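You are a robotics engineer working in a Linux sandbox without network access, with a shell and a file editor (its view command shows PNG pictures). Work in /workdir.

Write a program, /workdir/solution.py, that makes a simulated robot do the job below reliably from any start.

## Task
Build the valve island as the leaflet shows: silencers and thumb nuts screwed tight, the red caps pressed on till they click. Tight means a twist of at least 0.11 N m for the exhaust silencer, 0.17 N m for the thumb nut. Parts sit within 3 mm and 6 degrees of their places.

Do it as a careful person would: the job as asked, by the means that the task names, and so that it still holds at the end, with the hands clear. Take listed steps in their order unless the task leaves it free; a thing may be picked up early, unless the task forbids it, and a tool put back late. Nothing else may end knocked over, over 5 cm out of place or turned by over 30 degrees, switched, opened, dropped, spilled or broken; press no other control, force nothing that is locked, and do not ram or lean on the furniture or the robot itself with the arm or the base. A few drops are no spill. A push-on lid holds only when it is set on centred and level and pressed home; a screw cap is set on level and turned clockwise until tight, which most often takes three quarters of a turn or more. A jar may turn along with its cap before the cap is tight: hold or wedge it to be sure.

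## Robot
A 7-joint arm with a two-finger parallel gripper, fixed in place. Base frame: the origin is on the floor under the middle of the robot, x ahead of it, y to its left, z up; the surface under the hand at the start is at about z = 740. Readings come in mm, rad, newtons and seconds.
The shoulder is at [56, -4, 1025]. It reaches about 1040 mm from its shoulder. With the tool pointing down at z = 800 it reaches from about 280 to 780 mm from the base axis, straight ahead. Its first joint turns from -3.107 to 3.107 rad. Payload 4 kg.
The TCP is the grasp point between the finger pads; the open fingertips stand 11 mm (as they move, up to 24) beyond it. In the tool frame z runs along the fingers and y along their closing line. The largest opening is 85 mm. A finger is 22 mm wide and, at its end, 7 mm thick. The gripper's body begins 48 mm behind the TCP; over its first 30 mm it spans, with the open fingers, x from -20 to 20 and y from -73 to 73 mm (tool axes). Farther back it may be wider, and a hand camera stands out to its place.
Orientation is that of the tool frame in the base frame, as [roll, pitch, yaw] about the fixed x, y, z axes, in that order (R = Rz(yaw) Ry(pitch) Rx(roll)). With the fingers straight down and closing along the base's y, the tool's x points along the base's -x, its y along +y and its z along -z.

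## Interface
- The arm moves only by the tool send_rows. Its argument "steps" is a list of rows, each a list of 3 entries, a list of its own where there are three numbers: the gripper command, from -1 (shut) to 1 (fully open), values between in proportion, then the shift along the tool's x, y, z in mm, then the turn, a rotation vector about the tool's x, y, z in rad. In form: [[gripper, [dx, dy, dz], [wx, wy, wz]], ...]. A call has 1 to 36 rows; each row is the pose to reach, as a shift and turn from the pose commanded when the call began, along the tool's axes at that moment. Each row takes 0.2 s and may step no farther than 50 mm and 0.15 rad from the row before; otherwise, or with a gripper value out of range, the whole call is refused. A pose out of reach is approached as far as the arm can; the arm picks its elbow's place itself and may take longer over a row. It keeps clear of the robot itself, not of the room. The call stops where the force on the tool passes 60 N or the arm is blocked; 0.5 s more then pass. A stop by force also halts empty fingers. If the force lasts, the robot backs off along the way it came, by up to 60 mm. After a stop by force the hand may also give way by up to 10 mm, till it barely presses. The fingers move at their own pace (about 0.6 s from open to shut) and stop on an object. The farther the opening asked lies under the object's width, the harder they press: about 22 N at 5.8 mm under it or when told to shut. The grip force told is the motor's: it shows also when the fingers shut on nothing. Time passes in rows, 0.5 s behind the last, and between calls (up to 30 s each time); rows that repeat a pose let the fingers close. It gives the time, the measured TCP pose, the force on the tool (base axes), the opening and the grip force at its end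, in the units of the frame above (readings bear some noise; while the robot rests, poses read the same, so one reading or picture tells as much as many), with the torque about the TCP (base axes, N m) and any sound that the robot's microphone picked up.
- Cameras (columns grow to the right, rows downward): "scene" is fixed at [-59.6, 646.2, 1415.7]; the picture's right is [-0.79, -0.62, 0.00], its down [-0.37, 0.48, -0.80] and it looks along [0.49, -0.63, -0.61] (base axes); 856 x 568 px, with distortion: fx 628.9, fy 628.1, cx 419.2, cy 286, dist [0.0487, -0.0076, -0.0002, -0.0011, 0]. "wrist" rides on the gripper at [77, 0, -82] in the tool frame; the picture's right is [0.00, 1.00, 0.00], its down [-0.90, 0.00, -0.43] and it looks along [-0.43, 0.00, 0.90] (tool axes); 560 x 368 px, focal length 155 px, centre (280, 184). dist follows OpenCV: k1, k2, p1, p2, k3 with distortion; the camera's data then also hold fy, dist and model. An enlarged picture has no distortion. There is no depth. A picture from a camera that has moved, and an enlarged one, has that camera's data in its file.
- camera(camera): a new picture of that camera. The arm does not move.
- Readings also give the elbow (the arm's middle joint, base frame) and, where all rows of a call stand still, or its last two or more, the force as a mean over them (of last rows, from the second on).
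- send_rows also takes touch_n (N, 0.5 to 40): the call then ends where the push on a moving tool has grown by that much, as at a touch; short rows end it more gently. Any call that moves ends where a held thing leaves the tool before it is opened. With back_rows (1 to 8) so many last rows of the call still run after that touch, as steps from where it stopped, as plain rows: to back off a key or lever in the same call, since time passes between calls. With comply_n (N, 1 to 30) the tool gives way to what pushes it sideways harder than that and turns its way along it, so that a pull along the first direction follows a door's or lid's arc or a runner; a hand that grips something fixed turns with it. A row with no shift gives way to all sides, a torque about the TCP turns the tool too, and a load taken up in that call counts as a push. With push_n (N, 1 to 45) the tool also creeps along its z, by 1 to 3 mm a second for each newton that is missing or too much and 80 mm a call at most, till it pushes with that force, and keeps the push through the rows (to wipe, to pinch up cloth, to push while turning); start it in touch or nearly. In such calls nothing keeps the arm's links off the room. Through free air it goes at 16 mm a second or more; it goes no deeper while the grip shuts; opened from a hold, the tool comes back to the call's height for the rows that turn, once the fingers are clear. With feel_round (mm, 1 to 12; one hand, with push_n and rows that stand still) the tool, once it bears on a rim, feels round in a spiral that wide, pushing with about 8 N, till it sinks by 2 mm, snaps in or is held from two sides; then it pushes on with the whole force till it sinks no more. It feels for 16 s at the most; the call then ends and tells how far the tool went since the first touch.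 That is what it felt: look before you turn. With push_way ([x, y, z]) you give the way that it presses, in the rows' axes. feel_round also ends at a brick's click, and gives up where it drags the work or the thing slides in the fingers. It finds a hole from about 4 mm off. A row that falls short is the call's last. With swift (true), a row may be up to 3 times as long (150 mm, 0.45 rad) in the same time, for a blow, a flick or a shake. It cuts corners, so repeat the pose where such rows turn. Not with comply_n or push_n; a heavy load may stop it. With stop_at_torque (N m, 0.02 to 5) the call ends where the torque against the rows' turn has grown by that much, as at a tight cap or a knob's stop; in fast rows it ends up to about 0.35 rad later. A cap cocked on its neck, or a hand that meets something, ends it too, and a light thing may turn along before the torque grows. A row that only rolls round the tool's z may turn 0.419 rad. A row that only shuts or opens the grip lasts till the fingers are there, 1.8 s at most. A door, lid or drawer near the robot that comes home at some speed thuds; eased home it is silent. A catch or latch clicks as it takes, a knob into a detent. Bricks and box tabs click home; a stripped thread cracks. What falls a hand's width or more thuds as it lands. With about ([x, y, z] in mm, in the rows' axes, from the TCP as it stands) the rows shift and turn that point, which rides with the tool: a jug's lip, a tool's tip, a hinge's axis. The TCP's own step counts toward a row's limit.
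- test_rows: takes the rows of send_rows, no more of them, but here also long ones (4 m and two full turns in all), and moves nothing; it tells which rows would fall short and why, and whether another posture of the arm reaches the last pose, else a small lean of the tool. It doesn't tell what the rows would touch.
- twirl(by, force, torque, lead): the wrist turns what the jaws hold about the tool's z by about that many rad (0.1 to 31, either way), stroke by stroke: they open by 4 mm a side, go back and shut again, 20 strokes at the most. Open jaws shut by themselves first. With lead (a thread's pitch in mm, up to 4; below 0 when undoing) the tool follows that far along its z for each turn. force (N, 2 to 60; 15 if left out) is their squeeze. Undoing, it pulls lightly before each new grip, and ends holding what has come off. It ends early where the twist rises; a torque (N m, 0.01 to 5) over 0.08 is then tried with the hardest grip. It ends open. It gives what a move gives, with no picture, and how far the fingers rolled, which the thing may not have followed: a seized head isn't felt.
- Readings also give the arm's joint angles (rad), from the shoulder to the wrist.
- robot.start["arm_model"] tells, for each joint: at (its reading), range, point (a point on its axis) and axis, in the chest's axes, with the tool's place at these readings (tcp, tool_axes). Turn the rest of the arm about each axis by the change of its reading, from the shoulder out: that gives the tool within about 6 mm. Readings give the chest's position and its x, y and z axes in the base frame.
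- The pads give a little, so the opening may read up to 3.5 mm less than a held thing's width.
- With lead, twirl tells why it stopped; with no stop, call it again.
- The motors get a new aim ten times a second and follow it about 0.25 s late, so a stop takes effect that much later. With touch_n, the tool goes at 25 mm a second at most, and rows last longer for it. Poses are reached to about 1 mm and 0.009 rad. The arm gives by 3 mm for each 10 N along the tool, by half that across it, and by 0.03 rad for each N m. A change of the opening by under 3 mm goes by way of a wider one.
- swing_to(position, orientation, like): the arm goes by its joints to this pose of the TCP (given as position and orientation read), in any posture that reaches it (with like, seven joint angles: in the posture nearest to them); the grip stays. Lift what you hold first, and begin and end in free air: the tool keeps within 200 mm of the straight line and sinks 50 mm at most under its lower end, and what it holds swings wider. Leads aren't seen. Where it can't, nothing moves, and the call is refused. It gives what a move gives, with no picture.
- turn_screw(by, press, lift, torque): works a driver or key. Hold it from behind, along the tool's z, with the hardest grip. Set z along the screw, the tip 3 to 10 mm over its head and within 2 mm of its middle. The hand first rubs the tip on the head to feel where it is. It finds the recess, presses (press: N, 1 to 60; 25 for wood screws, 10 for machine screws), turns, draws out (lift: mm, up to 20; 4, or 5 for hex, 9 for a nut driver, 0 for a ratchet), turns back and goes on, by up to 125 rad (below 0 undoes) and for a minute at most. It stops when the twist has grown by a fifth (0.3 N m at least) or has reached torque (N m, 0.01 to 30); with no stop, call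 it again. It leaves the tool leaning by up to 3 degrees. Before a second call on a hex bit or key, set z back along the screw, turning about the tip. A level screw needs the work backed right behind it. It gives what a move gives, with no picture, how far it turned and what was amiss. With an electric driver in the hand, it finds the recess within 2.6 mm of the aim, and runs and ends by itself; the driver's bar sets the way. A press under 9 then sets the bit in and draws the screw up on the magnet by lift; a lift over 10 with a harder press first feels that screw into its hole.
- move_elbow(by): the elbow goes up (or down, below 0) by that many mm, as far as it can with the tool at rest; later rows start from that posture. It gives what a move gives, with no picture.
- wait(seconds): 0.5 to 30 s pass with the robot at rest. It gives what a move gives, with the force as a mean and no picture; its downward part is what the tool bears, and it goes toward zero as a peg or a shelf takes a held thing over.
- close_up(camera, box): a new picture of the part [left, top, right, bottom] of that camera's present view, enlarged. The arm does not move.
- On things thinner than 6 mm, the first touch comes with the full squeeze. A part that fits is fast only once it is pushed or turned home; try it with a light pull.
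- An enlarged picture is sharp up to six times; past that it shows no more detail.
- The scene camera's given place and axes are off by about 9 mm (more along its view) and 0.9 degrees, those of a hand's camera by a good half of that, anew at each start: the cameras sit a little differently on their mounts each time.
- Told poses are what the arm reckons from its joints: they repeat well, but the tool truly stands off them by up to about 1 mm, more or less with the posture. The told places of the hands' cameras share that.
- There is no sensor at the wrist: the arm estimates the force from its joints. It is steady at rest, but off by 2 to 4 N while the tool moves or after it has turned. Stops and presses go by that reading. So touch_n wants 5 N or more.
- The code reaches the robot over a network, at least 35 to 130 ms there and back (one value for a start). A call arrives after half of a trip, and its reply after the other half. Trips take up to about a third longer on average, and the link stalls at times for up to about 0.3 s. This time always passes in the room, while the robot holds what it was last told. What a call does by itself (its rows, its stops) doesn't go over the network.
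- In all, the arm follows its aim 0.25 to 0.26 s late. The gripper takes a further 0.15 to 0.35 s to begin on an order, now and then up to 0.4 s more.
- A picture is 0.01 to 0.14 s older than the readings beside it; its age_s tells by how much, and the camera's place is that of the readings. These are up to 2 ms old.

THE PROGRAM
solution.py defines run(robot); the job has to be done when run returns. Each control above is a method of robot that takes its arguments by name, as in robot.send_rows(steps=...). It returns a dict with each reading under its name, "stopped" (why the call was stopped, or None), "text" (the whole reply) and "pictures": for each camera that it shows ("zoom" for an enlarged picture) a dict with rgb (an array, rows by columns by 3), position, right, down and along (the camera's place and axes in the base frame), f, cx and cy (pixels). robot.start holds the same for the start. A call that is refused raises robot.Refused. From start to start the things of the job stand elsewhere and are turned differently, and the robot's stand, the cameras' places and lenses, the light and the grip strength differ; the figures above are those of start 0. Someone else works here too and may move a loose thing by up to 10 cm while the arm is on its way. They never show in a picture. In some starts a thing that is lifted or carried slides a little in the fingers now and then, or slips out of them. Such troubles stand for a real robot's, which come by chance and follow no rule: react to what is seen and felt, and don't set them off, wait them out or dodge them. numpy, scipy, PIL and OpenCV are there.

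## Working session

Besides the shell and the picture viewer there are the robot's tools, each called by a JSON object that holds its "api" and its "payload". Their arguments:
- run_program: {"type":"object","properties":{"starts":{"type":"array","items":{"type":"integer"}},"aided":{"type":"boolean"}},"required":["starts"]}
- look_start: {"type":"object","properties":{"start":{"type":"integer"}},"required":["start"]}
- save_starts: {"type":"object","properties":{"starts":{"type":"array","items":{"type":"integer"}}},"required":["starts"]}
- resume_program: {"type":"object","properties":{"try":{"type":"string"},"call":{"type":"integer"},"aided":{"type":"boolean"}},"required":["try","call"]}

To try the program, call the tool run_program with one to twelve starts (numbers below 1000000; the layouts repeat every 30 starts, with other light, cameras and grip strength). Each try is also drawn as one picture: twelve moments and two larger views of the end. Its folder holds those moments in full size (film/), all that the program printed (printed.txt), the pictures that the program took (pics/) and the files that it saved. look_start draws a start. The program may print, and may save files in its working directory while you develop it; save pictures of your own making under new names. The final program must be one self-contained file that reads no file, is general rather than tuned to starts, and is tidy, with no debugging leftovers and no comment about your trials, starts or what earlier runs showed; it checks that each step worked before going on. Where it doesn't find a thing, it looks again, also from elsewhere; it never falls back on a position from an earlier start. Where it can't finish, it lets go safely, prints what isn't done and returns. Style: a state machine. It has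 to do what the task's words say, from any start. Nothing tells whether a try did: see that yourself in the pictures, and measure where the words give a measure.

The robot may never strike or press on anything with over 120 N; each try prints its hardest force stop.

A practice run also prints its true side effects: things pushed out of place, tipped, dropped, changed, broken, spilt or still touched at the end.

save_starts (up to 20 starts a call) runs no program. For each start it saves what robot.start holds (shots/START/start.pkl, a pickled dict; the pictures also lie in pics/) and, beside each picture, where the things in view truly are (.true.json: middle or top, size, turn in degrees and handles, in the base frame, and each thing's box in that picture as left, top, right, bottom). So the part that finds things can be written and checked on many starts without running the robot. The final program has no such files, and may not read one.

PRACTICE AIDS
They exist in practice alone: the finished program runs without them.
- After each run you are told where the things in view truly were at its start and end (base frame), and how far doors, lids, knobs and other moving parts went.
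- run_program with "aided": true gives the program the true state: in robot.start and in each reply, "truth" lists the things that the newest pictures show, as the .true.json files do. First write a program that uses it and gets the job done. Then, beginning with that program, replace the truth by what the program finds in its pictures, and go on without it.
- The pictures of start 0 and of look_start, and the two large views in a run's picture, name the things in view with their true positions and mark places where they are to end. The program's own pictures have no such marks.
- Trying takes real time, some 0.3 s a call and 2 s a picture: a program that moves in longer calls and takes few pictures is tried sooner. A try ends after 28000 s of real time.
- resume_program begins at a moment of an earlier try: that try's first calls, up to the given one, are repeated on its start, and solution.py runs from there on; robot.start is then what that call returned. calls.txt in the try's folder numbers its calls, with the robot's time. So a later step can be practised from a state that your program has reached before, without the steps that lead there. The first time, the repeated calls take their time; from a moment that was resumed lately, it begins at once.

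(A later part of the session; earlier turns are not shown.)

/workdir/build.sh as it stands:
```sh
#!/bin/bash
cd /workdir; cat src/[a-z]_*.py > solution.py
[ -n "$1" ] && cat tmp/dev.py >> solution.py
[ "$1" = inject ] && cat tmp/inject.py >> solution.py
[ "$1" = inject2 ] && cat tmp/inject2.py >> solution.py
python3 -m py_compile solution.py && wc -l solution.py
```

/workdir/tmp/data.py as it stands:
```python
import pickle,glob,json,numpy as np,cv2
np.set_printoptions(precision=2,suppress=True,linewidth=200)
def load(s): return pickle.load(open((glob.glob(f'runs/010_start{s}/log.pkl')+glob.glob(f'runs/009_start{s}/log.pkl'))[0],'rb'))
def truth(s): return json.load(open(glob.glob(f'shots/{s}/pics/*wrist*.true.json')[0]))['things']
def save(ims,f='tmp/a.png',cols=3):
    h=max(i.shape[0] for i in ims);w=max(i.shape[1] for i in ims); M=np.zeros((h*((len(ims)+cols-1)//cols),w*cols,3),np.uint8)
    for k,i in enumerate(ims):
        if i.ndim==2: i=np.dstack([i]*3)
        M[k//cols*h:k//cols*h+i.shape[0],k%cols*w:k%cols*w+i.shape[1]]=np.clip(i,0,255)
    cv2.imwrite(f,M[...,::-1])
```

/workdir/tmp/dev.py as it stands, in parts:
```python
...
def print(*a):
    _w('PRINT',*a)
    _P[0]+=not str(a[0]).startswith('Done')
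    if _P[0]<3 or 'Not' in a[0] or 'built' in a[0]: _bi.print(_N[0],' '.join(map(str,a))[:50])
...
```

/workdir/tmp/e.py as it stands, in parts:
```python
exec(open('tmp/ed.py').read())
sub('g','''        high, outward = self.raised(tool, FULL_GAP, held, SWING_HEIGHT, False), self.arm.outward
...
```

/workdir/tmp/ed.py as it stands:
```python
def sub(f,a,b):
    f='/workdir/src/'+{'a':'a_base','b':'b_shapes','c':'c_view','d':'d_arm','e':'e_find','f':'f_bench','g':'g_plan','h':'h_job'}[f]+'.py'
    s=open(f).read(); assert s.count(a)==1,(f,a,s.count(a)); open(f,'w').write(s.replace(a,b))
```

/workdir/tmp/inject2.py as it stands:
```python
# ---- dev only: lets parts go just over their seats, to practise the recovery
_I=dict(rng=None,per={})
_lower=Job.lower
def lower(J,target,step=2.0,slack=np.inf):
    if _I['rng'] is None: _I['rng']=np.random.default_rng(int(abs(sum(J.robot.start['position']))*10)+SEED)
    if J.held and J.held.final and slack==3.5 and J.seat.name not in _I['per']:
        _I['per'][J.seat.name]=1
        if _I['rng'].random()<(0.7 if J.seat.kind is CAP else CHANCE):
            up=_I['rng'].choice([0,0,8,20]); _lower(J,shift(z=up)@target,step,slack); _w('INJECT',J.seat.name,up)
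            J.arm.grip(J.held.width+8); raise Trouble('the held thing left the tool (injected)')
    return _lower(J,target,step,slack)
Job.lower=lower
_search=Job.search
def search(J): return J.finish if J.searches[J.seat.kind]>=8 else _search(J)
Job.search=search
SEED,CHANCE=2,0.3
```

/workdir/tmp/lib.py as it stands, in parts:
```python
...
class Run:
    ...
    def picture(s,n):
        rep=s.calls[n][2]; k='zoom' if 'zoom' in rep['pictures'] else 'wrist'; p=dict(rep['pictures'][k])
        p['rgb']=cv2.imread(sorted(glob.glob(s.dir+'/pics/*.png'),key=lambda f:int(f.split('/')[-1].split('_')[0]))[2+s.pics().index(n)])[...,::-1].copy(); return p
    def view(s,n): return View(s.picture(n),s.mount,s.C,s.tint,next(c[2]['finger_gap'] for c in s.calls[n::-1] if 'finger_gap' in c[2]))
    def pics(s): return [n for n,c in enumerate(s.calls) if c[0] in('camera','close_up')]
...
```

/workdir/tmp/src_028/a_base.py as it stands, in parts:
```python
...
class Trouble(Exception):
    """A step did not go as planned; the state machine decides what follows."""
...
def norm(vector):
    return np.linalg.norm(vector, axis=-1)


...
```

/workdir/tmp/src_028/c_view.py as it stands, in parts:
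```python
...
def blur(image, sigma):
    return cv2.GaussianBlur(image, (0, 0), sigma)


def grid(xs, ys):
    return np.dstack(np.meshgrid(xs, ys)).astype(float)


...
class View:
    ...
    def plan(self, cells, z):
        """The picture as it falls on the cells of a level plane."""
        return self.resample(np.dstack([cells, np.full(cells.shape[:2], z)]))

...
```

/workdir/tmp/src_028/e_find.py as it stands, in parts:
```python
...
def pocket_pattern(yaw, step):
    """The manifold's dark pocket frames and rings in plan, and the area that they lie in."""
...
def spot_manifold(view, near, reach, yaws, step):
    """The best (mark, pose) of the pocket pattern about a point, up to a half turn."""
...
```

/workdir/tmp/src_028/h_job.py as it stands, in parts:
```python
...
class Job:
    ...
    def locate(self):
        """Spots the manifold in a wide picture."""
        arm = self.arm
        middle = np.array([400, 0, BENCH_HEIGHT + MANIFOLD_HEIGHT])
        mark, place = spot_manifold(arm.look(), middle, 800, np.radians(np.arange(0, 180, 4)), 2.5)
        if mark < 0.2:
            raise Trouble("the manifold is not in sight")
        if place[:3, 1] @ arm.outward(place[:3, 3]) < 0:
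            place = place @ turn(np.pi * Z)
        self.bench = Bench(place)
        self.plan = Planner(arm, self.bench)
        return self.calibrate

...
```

```bash
cd /workdir && cat src/g_plan.py
```

```text
# ---------------------------------------------------------------- grasps

# Where the pads take a part: the height on its axis and how far the fingertips go past it.
BOX_BITES = [(17, 7), (14, 3), (10, 0)]
BITES = {SILENCER: [(15, 2.5), (13, 0.5)], NUT: [(13, 4), (11.5, 0.5)], COIL: [(16, 4), (12, 0.5)],
         CAP: [(9, 3), (9, 1.3), (6.5, -0.5)], BAR: [(4, 2), (5, 0)],
         GREEN: BOX_BITES, ORANGE: BOX_BITES, BLOCK: BOX_BITES}
TILTS = np.radians([0] + [s * tilt for tilt in (7, 15, 25, 35, 45, 55, 62) for s in (1, -1)])
# The (aside, cant) of grasps by cost: plain ones, then those for a part in a corner or far away.
STYLES = {0.0: [(0, 0)],
          1.0: [(5, 0), (-5, 0), (0, 0.15), (0, -0.15)],
          2.0: [(8, 0), (-8, 0), (0, 0.3), (0, -0.3)]}
SET_DOWN_YAWS = np.arange(17) * 2 * np.pi / 17  # out of step with the turns of grasps
LEAST_GAP = 1.2
RELEASE = 8.0
SWING_HEIGHT = 200.0


class Grasp:
    """A way to hold a part, and the pose to which it is then taken.

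    The pads may come aside from its middle, or at a cant that their squeeze takes out."""

    def __init__(self, part, axis, approach, bite, aside=0.0, cant=0.0):
        height, depth = bite
        self.part, self.width = part, np.ptp(part.shape.corners @ axis)
        tips = pose(height * Z + depth * approach, np.c_[np.cross(axis, approach), axis, approach])
        back = shift(aside, 0, -fingertip(self.width))
        self.hold, self.take = tips @ back, tips @ turn(cant * X) @ back
        self.opening = self.goal = None
        self.seeming = np.eye(4)  # where the camera sees the held part, against where it is
        self.final = False

    @property
    def tool(self):
        return self.part.place @ self.take


def closing_axes(part):
    """The lines, in a part's frame, along which the pads can lie flat against it."""
    up = part.place[2, :3]
    if not part.kind.round:
        axes = [axis for axis in (Y, X, Z) if abs(axis @ up) < 0.5
                and np.ptp(part.shape.corners @ axis) < 60]
    elif abs(up[2]) > 0.95:
        axes = [rot(angle * Z) @ X for angle in np.arange(12) * np.pi / 12]
    else:
        axes = [unit(np.cross(Z, up))] + [Z] * int(abs(up[2]) < 0.3)
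    return [sign * axis for axis in axes for sign in (1, -1)]


class Planner:
    """Chooses grasps, set-down places and ways that keep the hand off everything."""

    def __init__(self, arm, bench):
        self.arm, self.bench = arm, bench
        self.tried = []  # tool poses of earlier picks, which are not readily taken again

    def crowding(self, tool, gaps, part=None):
        """A cost for the hand being near things at these openings; infinite if it touches."""
        cost = 0.0
        for gap in gaps:
            hand = hand_shape(round(gap))
            room = self.bench.clearances(hand, tool, but=part)
            if min(room.min(), hand.heights(tool)[0] - self.bench.level) < LEAST_GAP:
                return np.inf
            cost = max(cost, np.sum(ramp(room, 7, 0) ** 2))
        return cost

    def pick_cost(self, grasp):
        """A cost for taking a part so; it also sets how wide the fingers come."""
        tool, part = grasp.tool, grasp.part
        if not self.arm.enters(tool):
            return np.inf
        costs = {}
        for spare, extra in ((13, 0.0), (7, 0.25)):
            opening = grasp.width + spare
            if gap_between(hand_shape(round(opening)), tool, part.shape, part.place) > LEAST_GAP:
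                costs[opening] = extra + self.crowding(tool, (opening, grasp.width), part)
                if costs[opening] < 0.25:
                    break
        grasp.opening = min(costs, key=costs.get, default=None)
        cost = costs.get(grasp.opening, np.inf) + 0.5 * sum(
            norm((tool - other)[:3, 3]) < 3 and norm(rotvec(inverse(tool) @ other)) < 0.1
            for other in self.tried)
        for back in (25, 50):
            if cost < np.inf:
                cost += 0.2 * self.crowding(tool @ shift(z=-back), (grasp.opening,), part)
        return cost

    def turning(self, tool):
        """A small cost for turning the hand from where it is, and far round."""
        return (0.08 * abs(self.arm.spin(tool) - self.arm.spin(self.arm.aim))
                + 0.06 * abs(self.arm.spin(tool)))

    def seat_for(self, grasp, seat):
        """The cheapest (cost, pose) of a held part on its seat; round ones may be turned."""
        kind = grasp.part.kind
        turns = [turn(k * np.pi / 12 * Z) for k in range(24)] if kind.round else [
            twin for twin in kind.twins if twin[2, 2] > 0]
        options = []
        for goal in (seat @ change for change in turns):
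            tool = goal @ grasp.hold
            if self.arm.reaches(tool):
                options.append((0.1 * abs(self.arm.spin(tool)), goal))
        best = (np.inf, None)
        for cost, goal in sorted(options, key=lambda option: option[0]):
            if cost < best[0]:
                cost += self.crowding(goal @ grasp.hold, (grasp.width + RELEASE,), grasp.part)
                best = min(best, (cost, goal), key=lambda option: option[0])
        return best

    def direct(self, part, seat):
        """A grasp from straight above that can take a standing part to its seat, or None."""
        if not part.upright:
            return None
        grasps = [(0.3 * k, Grasp(part, axis, -Z, bite))
                  for k, bite in enumerate(BITES[part.kind][:1 + (part.kind is CAP)])
                  for axis in closing_axes(part) if part.kind.round or abs(axis[1]) > 0.9]
        best = (np.inf, None)
        for cost, grasp in sorted(((cost + self.turning(grasp.tool), grasp)
                                   for cost, grasp in grasps), key=lambda option: option[0]):
            if cost < best[0]:
                cost += self.pick_cost(grasp)
            if cost < best[0]:
                _, grasp.goal = self.seat_for(grasp, seat)
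                grasp.final = True
                best = best if grasp.goal is None else (cost, grasp)
        return best[1]

    def free_spots(self, part):
        """Points of open bench within easy reach, the handiest first."""
        spots = [self.bench.at(x, y) for x in range(-200, 440, 30)
                 for y in (-160, -125, -90, 90, 125, 160)]
        spots = [spot for spot in spots if 300 < norm(self.arm.outward(spot)) < 680]
        room = np.min([thing.shape.distance(apply(inverse(thing.place), np.add(spots, 5 * Z)))
                       for thing in self.bench.things(but=part)], axis=0)
        ways = norm(np.subtract(spots, part.middle)) + norm(np.subtract(spots, self.bench.at(0, 0)))
        return [spots[k] for k in np.argsort(ways - 8 * np.minimum(room, 70)) if room[k] > 40]

    def ways_to_lie(self, grasp):
        """The (cost, orientation) in which a held part can be set down, best upright."""
        part, axis = grasp.part, grasp.hold[:3, 1]
        ups = [(rest @ twin)[2, :3] for rest in part.kind.rests for twin in part.kind.twins]
        if part.kind.round:
            level = unit(np.cross(Z, axis) if abs(axis[2]) < 0.5 else part.place[2, :3] * (1, 1, 0))
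            ups = [up[2] * Z + sign * norm(up[:2]) * level for up in ups for sign in (1, -1)]
        ups = [up for up in ups if abs(up @ axis) < 0.1]
        if part.kind is BAR and abs(axis[2]) > 0.9:  # held on edge: let go at a lean, it falls flat
            ups = [rot(lean * X) @ np.round(part.place[2, :3]) for lean in (-0.62, 0.62)]
        for up in ups:
            standing = Thing(part.kind, turn(bend(up, Z))).place[2, 2]
            place = pose(rotation=part.place[:3, :3] @ rot(bend(up, part.place[2, :3])))
            tilt = np.arccos(np.clip(-(place @ grasp.hold)[2, 2], -1, 1))
            if tilt < 1.15:
                yield tilt ** 2 + (0 if standing > 0.95 else 6 - 3 * standing), place

    def set_down_for(self, grasp, orientation, spots):
        """The cheapest (cost, pose) on the bench for a held part in an orientation."""
        shape = grasp.part.shape
        base = pose(-apply(orientation, shape.middle) * (1, 1, 0)
                    - shape.heights(orientation)[0] * Z) @ orientation
        lowest, _ = hand_shape(round(grasp.width)).heights(base @ grasp.hold)
        fall = max(LEAST_GAP + 0.5 - lowest, 0)
        if fall > (0.5 if grasp.part.kind in (SILENCER, NUT) else 5) or not len(spots):
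            return np.inf, None
        holds = [grasp.hold]
        if abs(base[2, 2]) < 0.9:  # the hand must then lean over the top end, to stand it up
            top = heading(base[:, 2])
            tool = pointing_down(apply(base, shape.middle), top, 0.8 * rot(top * Z) @ Y)
            holds.append(inverse(base) @ tool @ shift(z=-15))
        turned = np.array([shift(z=fall) @ turn(yaw * Z) @ base for yaw in SET_DOWN_YAWS])
        goals = (np.array([pose(spot) for spot in spots])[:, None] @ turned).reshape(-1, 4, 4)
        costs = 0.1 * (np.arange(len(goals)) // len(turned)) + np.max(
            [np.where(self.arm.enters(tools), abs(self.arm.spin(tools)), np.inf)
             + 3 * awkward(self.arm.posture(tools))
             for tools in (goals @ hold for hold in holds)], axis=0)
        for k in np.argsort(costs)[:80]:
            if costs[k] < np.inf and all(self.free(grasp, goals[k], 15, hold) for hold in holds):
                return 0.1 * fall, goals[k]
        return np.inf, None

    def free(self, grasp, goal, room, hold):
        """Whether a part has room at a goal, with the hand at a hold on it."""
        hand = hand_shape(round(grasp.width + 14))
        return (self.bench.clearances(grasp.part.shape, goal, but=grasp.part).min() > room
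                and self.bench.clearances(hand, goal @ hold, but=grasp.part).min() > room / 2)

    def lay_down(self, grasp, spots):
        """The cheapest (cost, pose) on the bench for a part as it is held."""
        for cost, lie in sorted(self.ways_to_lie(grasp), key=lambda option: option[0]):
            extra, goal = self.set_down_for(grasp, lie, spots)
            if goal is not None:
                return cost + extra, goal
        return np.inf, None

    def grasps(self, part, styles):
        """The (cost, grasp) of all the grasps of a part that are within reach."""
        down = -part.place[2, :3]
        for axis, tilt, (k, bite), style in product(closing_axes(part), TILTS,
                                                    enumerate(BITES[part.kind]), styles):
            approach = rot(tilt * axis) @ unit(down - axis * (down @ axis))
            if abs(axis[2]) > 0.9:
                bite = (part.shape.middle[2], bite[1])
            grasp = Grasp(part, axis, approach, bite, *style)
            if self.arm.reaches(grasp.tool):
                yield (tilt ** 2 + 0.3 * abs(tilt) + 0.15 * k + self.turning(grasp.tool)
                       + awkward(self.arm.posture(grasp.tool))), grasp

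    def restage(self, part):
        """A grasp that sets a part down in the open, upright if it can be, or None."""
        spots, best, picks = self.free_spots(part), (np.inf, None), {}
        for least, styles in STYLES.items():
            if best[0] < least + 0.5:
                break
            options = [(least + cost + extra, grasp, lie)
                       for cost, grasp in self.grasps(part, styles)
                       for extra, lie in self.ways_to_lie(grasp)]
            for cost, grasp, lie in sorted(options, key=lambda option: option[0]):
                if cost < best[0]:
                    if grasp not in picks:
                        picks[grasp] = self.pick_cost(grasp)
                    cost += picks[grasp]
                if cost < best[0]:
                    extra, goal = self.set_down_for(grasp, lie, spots)
                    if cost + extra < best[0]:
                        best, grasp.goal = (cost + extra, grasp), goal
        return best[1]

    # ways

    def sight(self, eye, point, yaw):
        """A tool pose with the camera as near as it can be to eye, and point in its picture."""
        level = pointing_down((0, 0, 0), yaw)
        inward = -unit(self.arm.outward(point))
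        pulls = (0, 20, -20, 40, -40, -80, *range(60, 520, 20))
        for rise, pull in product((0, 40, 100, 200), pulls):
            place = eye + rise * Z + pull * inward
            tool = turn(bend(level[:3, :3] @ unit(Z - 0.2 * X), unit(point - place))) @ level
            tool[:3, 3] = place - tool[:3, :3] @ CAMERA_MOUNT[:3, 3]
            if self.arm.reaches(tool) and self.room(tool, FULL_GAP, None) > 20:
                return tool
        raise Trouble("no place to look from")

    def above(self, point, height, yaw=None):
        """A tool pose that looks down on a point."""
        yaw = heading(self.arm.outward(point)) if yaw is None else yaw
        return self.sight(point + height * (Z + 0.2 * rot(yaw * Z)[:, 0]), point, yaw)

    def bodies(self, tool, gap, held):
        yield hand_shape(round(gap)), tool
        if held:
            yield held.part.shape, tool @ inverse(held.hold)

    def room(self, tool, gap, held):
        return min(self.bench.clearances(*body).min() for body in self.bodies(tool, gap, held))

    def raised(self, tool, gap, held, height, backwards):
        """The tool lifted, straight up or along its own axis, till all is above a height."""
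        lowest = min(shape.heights(place)[0] for shape, place in self.bodies(tool, gap, held))
        way = -tool[:3, 2] if backwards else Z
        return pose(way / way[2] * max(self.bench.level + height - lowest, 0)) @ tool

    def drawn_in(self, tool, radius):
        """The tool drawn toward the robot till it is within a radius of the shoulder."""
        outward = self.arm.outward(tool[:3, 3])
        return pose(outward * min(radius / norm(outward) - 1, 0)) @ tool

    def swing_ends(self, tool, held):
        """A leaning pose brought into free air, and the pose there that points straight down."""
        arm, high = self.arm, self.raised(tool, FULL_GAP, held, SWING_HEIGHT, False)
        for radius in range(800, 400, -20):
            leaning = self.drawn_in(high, radius)
            point, spin = leaning[:3, 3], np.clip(arm.posture(leaning)[6], -2, 2)
            ends = leaning, pointing_down(point, heading(arm.outward(point)) + spin)
            if all(arm.reaches(end) and self.room(end, FULL_GAP, held) > 25 for end in ends):
                return ends
        raise Trouble("no room to swing the wrist")

    def way(self, target, held):
        """Poses that lead up, over all things or round in front of them, and down to a target."""
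        arm, gap = self.arm, held.width if held else max(self.arm.gap, self.arm.opening)

        def open_above(low, high):
            least = min(self.room(low, gap, held), 3) - 0.5
            return all(self.room(tool, gap, held) > least for tool in arm.line(low, high, 10))

        def across(start, end, radius, finer=1):
            stops = [start] + [self.drawn_in(tool, radius) for tool in (start, end)
                               if norm(arm.outward(tool[:3, 3])) > radius] + [end]
            return [tool for leg in zip(stops, stops[1:]) for tool in arm.sweep(*leg, finer)]

        for strict, radius, height, backwards in product(
                (True, False), (np.inf, 520), (80, 112, 150, 210, 290), (True, False)):
            up, over = (self.raised(tool, gap, held, height, backwards)
                        for tool in (arm.aim, target))
            ends = (arm.aim, up), (target, over)
            if strict and any(arm.reaches(low) and not arm.reaches(high) for low, high in ends):
                continue
            if all(open_above(*end) for end in ends) and all(
                    self.room(tool, gap, held) > 9 for tool in across(up, over, radius, finer=3)):
                rise = arm.line(arm.aim, up, 25) + [up] if up[2, 3] > arm.aim[2, 3] + 8 else []
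                sink = [over] + arm.line(over, target, 25) if over[2, 3] > target[2, 3] + 1 else []
                return (rise + across(up if rise else arm.aim, over if sink else target, radius)
                        + sink)
        raise Trouble("no free way")
```

```bash
cd /workdir && python3 - <<'E'
import pickle,numpy as np
L=pickle.load(open('runs/028_start138/log.pkl','rb'))
for n,k,r in L[:5]:
    print(n, len(k.get('steps',[])), r.get('position'), r.get('orientation'), r.get('joint angles'), r.get('stopped'))
    if n=='send_rows': print(r['text'][:700]); print(np.round(k['steps'][-1][1],1),np.round(k['steps'][-1][2],3))
E
```

```text
start 0 [161.7, 421.2, 1064.1] [-3.141, 0.0, -3.141] [1.339, 0.298, 0.01, 1.443, -0.003, 1.4, 1.813] None
camera 0 None None None None
send_rows 21 [172.9, -38.9, 1006.7] [-3.002, 0.197, 0.857] [0.581, -0.311, 0.506, 2.241, 0.18, 1.419, 0.681] None
clock: 6.2
position: [172.9, -38.9, 1006.7]
orientation: [-3.002, 0.197, 0.857]
contact_force: [-1.5, -1.3, -3.2]
moment: [0.09, 0.04, 0.47]
finger_gap: 85.2
finger_force: 0.0
joint angles: [0.581, -0.311, 0.506, 2.241, 0.18, 1.419, 0.681]
elbow: [-41.1, -74.1, 1426.0]
out of reach, approached as far as the arm can: row 18 (row 18: the arm would meet the robot's body; short by 20.0 mm and 0.122 rad)
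joints allow a turn about the tool's z of: [4.014, 0.0]
chest position: [0.1, 0.0, 1024.8]
chest axes: [[1.0, 0.0, 0.0], [0.0, 1.0, 0.0], [0.0, 0.0, 1.0]]
[  65.7 -452.9   70.5] [0.406 0.123 2.799]
send_rows 9 [510.6, 0.7, 1099.5] [3.137, 0.002, 0.0] [0.45, 0.368, 0.691, 1.3, -0.227, 1.555, 0.209] None
clock: 8.6
position: [510.6, 0.7, 1099.5]
orientation: [3.137, 0.002, 0.0]
contact_force: [0.5, -2.5, -2.8]
moment: [0.22, 0.25, 0.5]
finger_gap: 85.2
finger_force: 0.0
joint angles: [0.45, 0.368, 0.691, 1.3, -0.227, 1.555, 0.209]
elbow: [202.7, 61.2, 1416.0]
joints allow a turn about the tool's z of: [3.84, -2.967]
chest position: [0.1, 0.0, 1024.8]
chest axes: [[1.0, 0.0, 0.0], [0.0, 1.0, 0.0], [0.0, 0.0, 1.0]]
[ 227.   207.7 -171. ] [-0.046  0.244  0.839]
camera 0 None None None None
```

```bash
cd /workdir && cat tmp/lib.py && grep -n "def spot_manifold" -A32 src/*.py && ls runs/028_start138/pics | head -5
```

```text
import glob
exec(''.join(open(f).read() for f in sorted(glob.glob('src/[a-z]_*.py'))))
exec(open('tmp/data.py').read())
import time
def draw(view,things,up=1,gamma=.75,im=None,col=(0,255,255),shown=True):
    if im is None: im=cv2.resize((255*np.clip(view.rgb/255,0,1)**gamma).astype(np.uint8),None,fx=up,fy=up,interpolation=cv2.INTER_CUBIC)
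    for sh,pl in things:
        t=Trace(sh,pl,view); ok=view.shows(t.points) if shown else np.ones(len(t.points),bool)
        d=t.steps@pl[:3,:3].T*.3
        for a,b in zip(view.project((t.points-d)[ok]),view.project((t.points+d)[ok])):
            if abs(a).max()<3000 and abs(b).max()<3000: cv2.line(im,tuple((((a+.5)*up-.5)*16).astype(int).tolist()),tuple((((b+.5)*up-.5)*16).astype(int).tolist()),col,1,cv2.LINE_AA,4)
    return im
class Run:
    def __init__(s,name):
        s.dir='runs/'+name; s.log=pickle.load(open(s.dir+'/log.pkl','rb')); s.calls=[c for c in s.log if isinstance(c[2],dict)]
        s.C,s.tint,s.mount=np.eye(4),np.ones(3),CAMERA_MOUNT
    def picture(s,n):
        rep=s.calls[n][2]; k='zoom' if 'zoom' in rep['pictures'] else 'wrist'; p=dict(rep['pictures'][k])
        p['rgb']=cv2.imread(sorted(glob.glob(s.dir+'/pics/*.png'),key=lambda f:int(f.split('/')[-1].split('_')[0]))[2+s.pics().index(n)])[...,::-1].copy(); return p
    def view(s,n): return View(s.picture(n),s.mount,s.C,s.tint,next(c[2]['finger_gap'] for c in s.calls[n::-1] if 'finger_gap' in c[2]))
    def pics(s): return [n for n,c in enumerate(s.calls) if c[0] in('camera','close_up')]
def calibrated(name):
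    R=Run(name); P=R.pics()
    m,M=spot_manifold(R.view(P[0]),np.array([400,0,771.]),800,np.radians(np.arange(0,180,4)),2.5)
    if M[:2,1]@M[:2,3]<0: M=M@turn(np.pi*Z)
    V=[R.view(n) for n in P[1:6]]
    R.C,R.M,_=calibrate([t for t in (trace_rings(v,M) for v in V) if t]); R.tint=colour_cast(V[0]); return R
KINDS={k.name+str(k.colour):k for k in [*PARTS,MANIFOLD,TRAY,BIN,LEAFLET,HOLDER,REST,*STRAYS.values()]}
class Stop(BaseException): pass
class Fake:
    Refused=KeyError
    def __init__(s,R,stop): s.R,s.n,s.stop=R,0,stop; s.start=dict(R.calls[0][2]); s.start['pictures']={'wrist':dict(s.start['pictures']['wrist'],rgb=np.zeros((368,560,3)))}
    def __getattr__(s,name):
        def call(**k):
            s.n+=1
            if s.n>s.stop: raise Stop
            c=s.R.calls[s.n]; assert c[0]==name,(s.n,c[0],name); rep=dict(c[2])
            if name in('camera','close_up'): rep['pictures']={'zoom' if name=='close_up' else 'wrist':s.R.picture(s.n)}
            return rep
        return call
def snap(J):
    t=lambda x:(x.kind.name+str(x.kind.colour),x.place,x.mark); b=J.bench
    return dict(frame=b.frame,manifold=b.manifold.place,scenery=[t(x) for x in b.scenery],fitted=[t(x) for x in b.fitted],loose=[t(x) for x in b.loose],
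      arm={k:v for k,v in vars(J.arm).items() if k not in('robot','reply')},part=J.part and t(J.part),seat=J.seat and J.seats.index(J.seat),
      grasp=J.grasp and {k:v for k,v in vars(J.grasp).items() if k!='part'},held=bool(J.held))
def restore(R,S):
    J=Job(Fake(R,0)); vars(J.arm).update(S['arm']); J.bench=b=Bench(S['frame']); b.manifold.place=S['manifold']; T=lambda x:Thing(KINDS[x[0]],x[1],x[2])
    b.scenery,b.fitted,b.loose=([T(x) for x in S[k]] for k in('scenery','fitted','loose')); J.plan=Planner(J.arm,b)
    if S['part']: p=T(S['part']); J.part=next((x for x in b.loose if norm(x.middle-p.middle)<.1),p)
    if S['seat'] is not None: J.seat=J.seats[S['seat']]
    if S['grasp']: J.grasp=Grasp(J.part,Y,-Z,(1,1)); vars(J.grasp).update(S['grasp']); J.held=J.grasp if S['held'] else None
    R.C,R.tint,R.mount=J.arm.correction,J.arm.tint,J.arm.mount
    return J
def replay(name,n):
    R=Run(name); J=Job(Fake(R,n))
    try: J.run()
    except Stop: pass
    except Exception as e: print('EXC',e)
    pickle.dump(snap(J),open(f'tmp/snap_{name}_{n}.pkl','wb'))
def at(name,n):
    R=Run(name); f=f'tmp/snap_{name}_{n}.pkl'
    if glob.glob(f): return R,restore(R,pickle.load(open(f,'rb')))
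    S=pickle.load(open(R.dir+'/snaps.pkl','rb')); return R,restore(R,S[max(k for k in S if k<=n)])
def loc(J,P): return inverse(J.bench.frame)@P
src/e_find.py:25:def spot_manifold(view, near, reach, yaws, step):
src/e_find.py-26-    """The best (mark, pose) of the pocket pattern about a point, up to a half turn."""
src/e_find.py-27-    span = np.arange(-reach - 100, reach + 100, step)
src/e_find.py-28-    cells = grid(span, span) + near[:2]
src/e_find.py-29-    rgb, shown = view.plan(cells, near[2] + 2)
src/e_find.py-30-    grey = np.log(rgb[..., 1] + 10)
src/e_find.py-31-    grey = (blur(grey, 15 / step) - grey) * shown
src/e_find.py-32-    found = []
src/e_find.py-33-    for yaw in yaws:
src/e_find.py-34-        pattern, area = pocket_pattern(yaw, step)
src/e_find.py-35-        energy = np.maximum(cv2.matchTemplate(grey ** 2, area, cv2.TM_CCORR), 0)
src/e_find.py-36-        marks = cv2.matchTemplate(grey, pattern, cv2.TM_CCORR) / np.sqrt(energy + 12 / step ** 2)
src/e_find.py-37-        _, mark, _, (column, row) = cv2.minMaxLoc(marks)
src/e_find.py-38-        found.append((mark, shift(*cells[row, column] + 100, near[2]) @ turn(yaw * Z)))
src/e_find.py-39-    return ranked(found)[0]
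src/e_find.py-40-
src/e_find.py-41-
src/e_find.py-42-def trace_rings(view, guess):
src/e_find.py-43-    """The manifold's rings as found in a close view, or None if not all of them are there."""
src/e_find.py-44-    yaws = heading(guess[:, 0]) + np.radians(np.arange(-6, 6.1, 1.5))
src/e_find.py-45-    for rise in (0, -8, 8, -16, 16):
src/e_find.py-46-        _, found = spot_manifold(view, guess[:3, 3] + rise * Z, 60, yaws, 1.0)
src/e_find.py-47-        for slip in (0, -35, 35, -70, 70):
src/e_find.py-48-            place = refine(RINGS, found @ shift(slip), [view], (3, 3, 8, 0.02, 0.02, 0.02),
src/e_find.py-49-                           reaches=(4, 3, 2, 1, 0.6))
src/e_find.py-50-            trace = Trace(RINGS, place, view).match(0.6)
src/e_find.py-51-            hits, rows = trace.found * (abs(trace.offsets) < 1.1), np.round(trace.local[:, 0] / 35)
src/e_find.py-52-            if all(hits[rows == row].mean() > 0.6 for row in np.unique(rows)):
src/e_find.py-53-                return trace
src/e_find.py-54-    return None
src/e_find.py-55-
src/e_find.py-56-
src/e_find.py-57-def calibrate(traces):
000_scene.json
000_scene.png
000_wrist.json
000_wrist.png
001_wrist.json
```

```bash
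cd /workdir && OMP_NUM_THREADS=1 python3 - <<'E'
exec(open('tmp/lib.py').read())
import os
for d in sorted(glob.glob('runs/02[678]_start*')):
    name=d.split('/')[1]
    try:
        R=Run(name); P=R.pics()
        m,M=spot_manifold(R.view(P[0]),np.array([400,0,771.]),800,np.radians(np.arange(0,180,4)),2.5)
        S=pickle.load(open(d+'/snaps.pkl','rb')); F=S[max(S)]['frame']
        print(name,'%.2f'%m,np.round(M[:2,3]),np.round(F[:3,3]),'%.0f'%norm((M-F)[:2,3]), R.calls[0][2]['position'])
    except Exception as e: print(name,e)
E
```

```text
026_start1023 0.67 [438. 280.] [445. 283. 770.] 8 [324.7, 326.0, 1030.7]
026_start1030 0.64 [375. 352.] [373. 355. 770.] 3 [346.8, 236.4, 1084.0]
026_start1032 0.58 [550. 312.] [550. 319. 771.] 7 [459.2, 23.9, 1077.4]
026_start1050 0.42 [ 462. -105.] [ 464. -113.  770.] 8 [457.8, -44.3, 1082.8]
026_start1059 0.66 [520. -12.] [515. -13. 771.] 5 [451.1, 87.5, 1080.9]
026_start1069 0.59 [ 472. -115.] [ 466. -113.  770.] 7 [455.2, -297.6, 1040.0]
026_start1091 0.66 [462.  -5.] [465. -13. 771.] 8 [459.7, 3.7, 1040.7]
026_start1112 0.26 [428. 322.] [409. 318. 770.] 19 [3.5, 376.4, 1083.1]
026_start1115 0.55 [ 468. -100.] [ 465. -113.  770.] 13 [451.7, -85.9, 1045.6]
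026_start1117 0.56 [482. 305.] [480. 319. 769.] 15 [539.2, -70.9, 993.4]
026_start1125 0.70 [448. 422.] [444. 425. 771.] 4 [228.0, 385.7, 1066.1]
026_start96 0.53 [480. 238.] [479. 249. 770.] 12 [474.5, -50.8, 1061.4]
027_start1069 0.59 [ 472. -115.] [ 466. -113.  769.] 7 [455.2, -297.6, 1040.0]
027_start120 0.63 [ 468. -110.] [ 466. -112.  771.] 3 [482.0, -216.8, 1029.2]
027_start122 0.56 [410. 312.] [409. 320. 770.] 7 [209.0, 421.2, 1015.3]
027_start124 0.77 [398. 320.] [409. 320. 769.] 12 [421.9, 185.0, 1068.0]
027_start126 0.70 [482. 245.] [479. 248. 770.] 5 [476.6, 261.1, 1049.2]
027_start128 0.46 [500. 305.] [480. 320. 770.] 25 [543.1, -23.5, 1004.2]
027_start130 0.69 [370. 362.] [374. 355. 770.] 8 [455.2, 65.8, 1045.8]
027_start131 0.62 [462. -12.] [465. -12. 771.] 3 [476.9, -45.8, 1057.2]
027_start133 0.51 [378. 342.] [373. 354. 770.] 12 [453.2, 75.4, 1025.8]
027_start135 0.71 [440. 428.] [444. 425. 770.] 5 [291.0, 356.2, 1071.6]
027_start137 0.77 [448. 420.] [444. 425. 770.] 6 [425.9, 88.3, 1097.2]
027_start139 0.66 [ 468. -120.] [ 466. -112.  770.] 8 [426.8, 172.2, 1041.8]
028_start1093 0.75 [365. 350.] [372. 354. 770.] 8 [345.7, 254.1, 1075.9]
028_start121 0.58 [515. 352.] [515. 355. 770.] 3 [172.3, 426.1, 1081.5]
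028_start123 0.81 [442. 282.] [444. 285. 770.] 2 [454.4, 69.4, 1047.9]
028_start124 0.77 [398. 320.] [409. 320. 769.] 12 [421.9, 185.0, 1068.0]
028_start125 0.58 [ 458. -112.] [ 465. -113.  771.] 7 [308.6, -341.2, 1077.0]
028_start127 0.74 [482. 320.] [480. 321. 770.] 3 [449.1, 198.2, 1081.7]
028_start129 0.35 [520.  45.] [516. -13. 770.] 58 [508.6, -190.9, 992.4]
028_start132 0.74 [548. 325.] [549. 320. 770.] 5 [406.0, 322.1, 989.2]
028_start134 0.65 [435. 285.] [444. 285. 771.] 9 [449.7, 304.9, 1057.6]
028_start135 0.71 [440. 428.] [444. 425. 769.] 5 [291.0, 356.2, 1071.6]
028_start136 0.70 [485. 392.] [479. 390. 770.] 6 [364.4, 271.5, 1002.1]
028_start138 0.21 [480. 258.] [480. 249. 770.] 9 [161.7, 421.2, 1064.1]
```

View /workdir/runs/028_start138/pics/001_wrist.png

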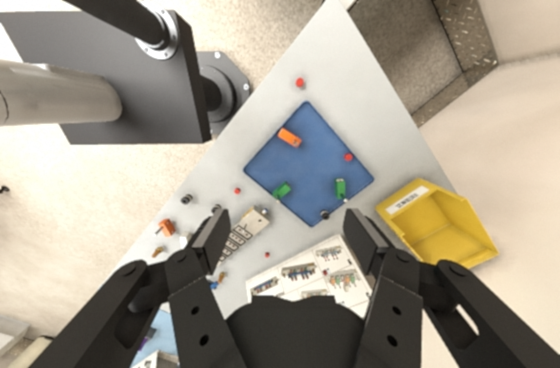

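```bash
cd /workdir && OMP_NUM_THREADS=1 python3 - <<'E'
exec(open('tmp/lib.py').read())
def false_peak(view,near,true):
    step=2.5; reach=800
    span = np.arange(-reach - 100, reach + 100, step)
    cells = grid(span, span) + near[:2]
    rgb, shown = view.plan(cells, near[2] + 2)
    grey = np.log(rgb[..., 1] + 10)
    grey = (blur(grey, 15 / step) - grey) * shown
    best=(0,None); good=0
    for yaw in np.radians(np.arange(0,180,4)):
        pattern, area = pocket_pattern(yaw, step)
        energy = np.maximum(cv2.matchTemplate(grey ** 2, area, cv2.TM_CCORR), 0)
        marks = cv2.matchTemplate(grey, pattern, cv2.TM_CCORR) / np.sqrt(energy + 12 / step ** 2)
        c=cells[:marks.shape[0],:marks.shape[1]]+100
        far=norm(c-true[:2])>110
        good=max(good,(marks*~far).max())
        k=np.unravel_index((marks*far).argmax(),marks.shape)
        if marks[k]>best[0]: best=(marks[k],c[k])
    return good,best
out=[]
for d in sorted(glob.glob('runs/02[678]_start*')+glob.glob('runs/01[78]_start*')):
    name=d.split('/')[1]
    try:
        R=Run(name); P=R.pics()
        S=pickle.load(open(d+'/snaps.pkl','rb')); F=S[max(S)]['frame']
        g,(m,c)=false_peak(R.view(P[0]),np.array([400,0,771.]),F[:3,3])
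        out.append((round(float(m),2),round(float(g),2),name,c.tolist()))
    except Exception as e: print(name,e)
for o in sorted(out)[::-1][:10]: print(o)
print(sorted(o[1] for o in out))
E
```

```text
(0.5, 0.65, '028_start134', [360.0, 360.0])
(0.43, 0.66, '026_start1091', [460.0, 100.0])
(0.43, 0.55, '026_start1115', [470.0, 2.5])
(0.41, 0.77, '028_start124', [322.5, 392.5])
(0.41, 0.77, '027_start124', [322.5, 392.5])
(0.41, 0.74, '028_start127', [560.0, 245.0])
(0.4, 0.7, '017_start16', [562.5, 315.0])
(0.4, 0.69, '027_start130', [295.0, 437.5])
(0.39, 0.74, '028_start132', [470.0, 397.5])
(0.39, 0.7, '018_start16', [562.5, 315.0])
[0.21, 0.26, 0.32, 0.32, 0.35, 0.42, 0.46, 0.5, 0.5, 0.51, 0.53, 0.54, 0.55, 0.56, 0.56, 0.58, 0.58, 0.58, 0.59, 0.59, 0.62, 0.62, 0.62, 0.63, 0.63, 0.64, 0.65, 0.66, 0.66, 0.66, 0.67, 0.69, 0.69, 0.7, 0.7, 0.7, 0.7, 0.7, 0.7, 0.7, 0.71, 0.71, 0.71, 0.74, 0.74, 0.74, 0.75, 0.75, 0.76, 0.77, 0.77, 0.77, 0.77, 0.79, 0.79, 0.81, 0.81, 0.81]
```

```bash
cd /workdir && cat tmp/ed.py && python3 - <<'E'
exec(open('tmp/ed.py').read())
sub('h','''        """Spots the manifold in a wide picture."""''','''        """Spots the manifold in a wide picture. A faint match counts only from a lookout."""''')
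sub('h','''        if mark < 0.2:
            raise Trouble("the manifold is not in sight")''','''        if mark < (0.25 if self.troubles else 0.4):
            raise Trouble("the manifold is not in sight")''')
E
./build.sh dev && cp -r src tmp/src_029
```

```text
def sub(f,a,b):
    f='/workdir/src/'+{'a':'a_base','b':'b_shapes','c':'c_view','d':'d_arm','e':'e_find','f':'f_bench','g':'g_plan','h':'h_job'}[f]+'.py'
    s=open(f).read(); assert s.count(a)==1,(f,a,s.count(a)); open(f,'w').write(s.replace(a,b))
2301 solution.py
```

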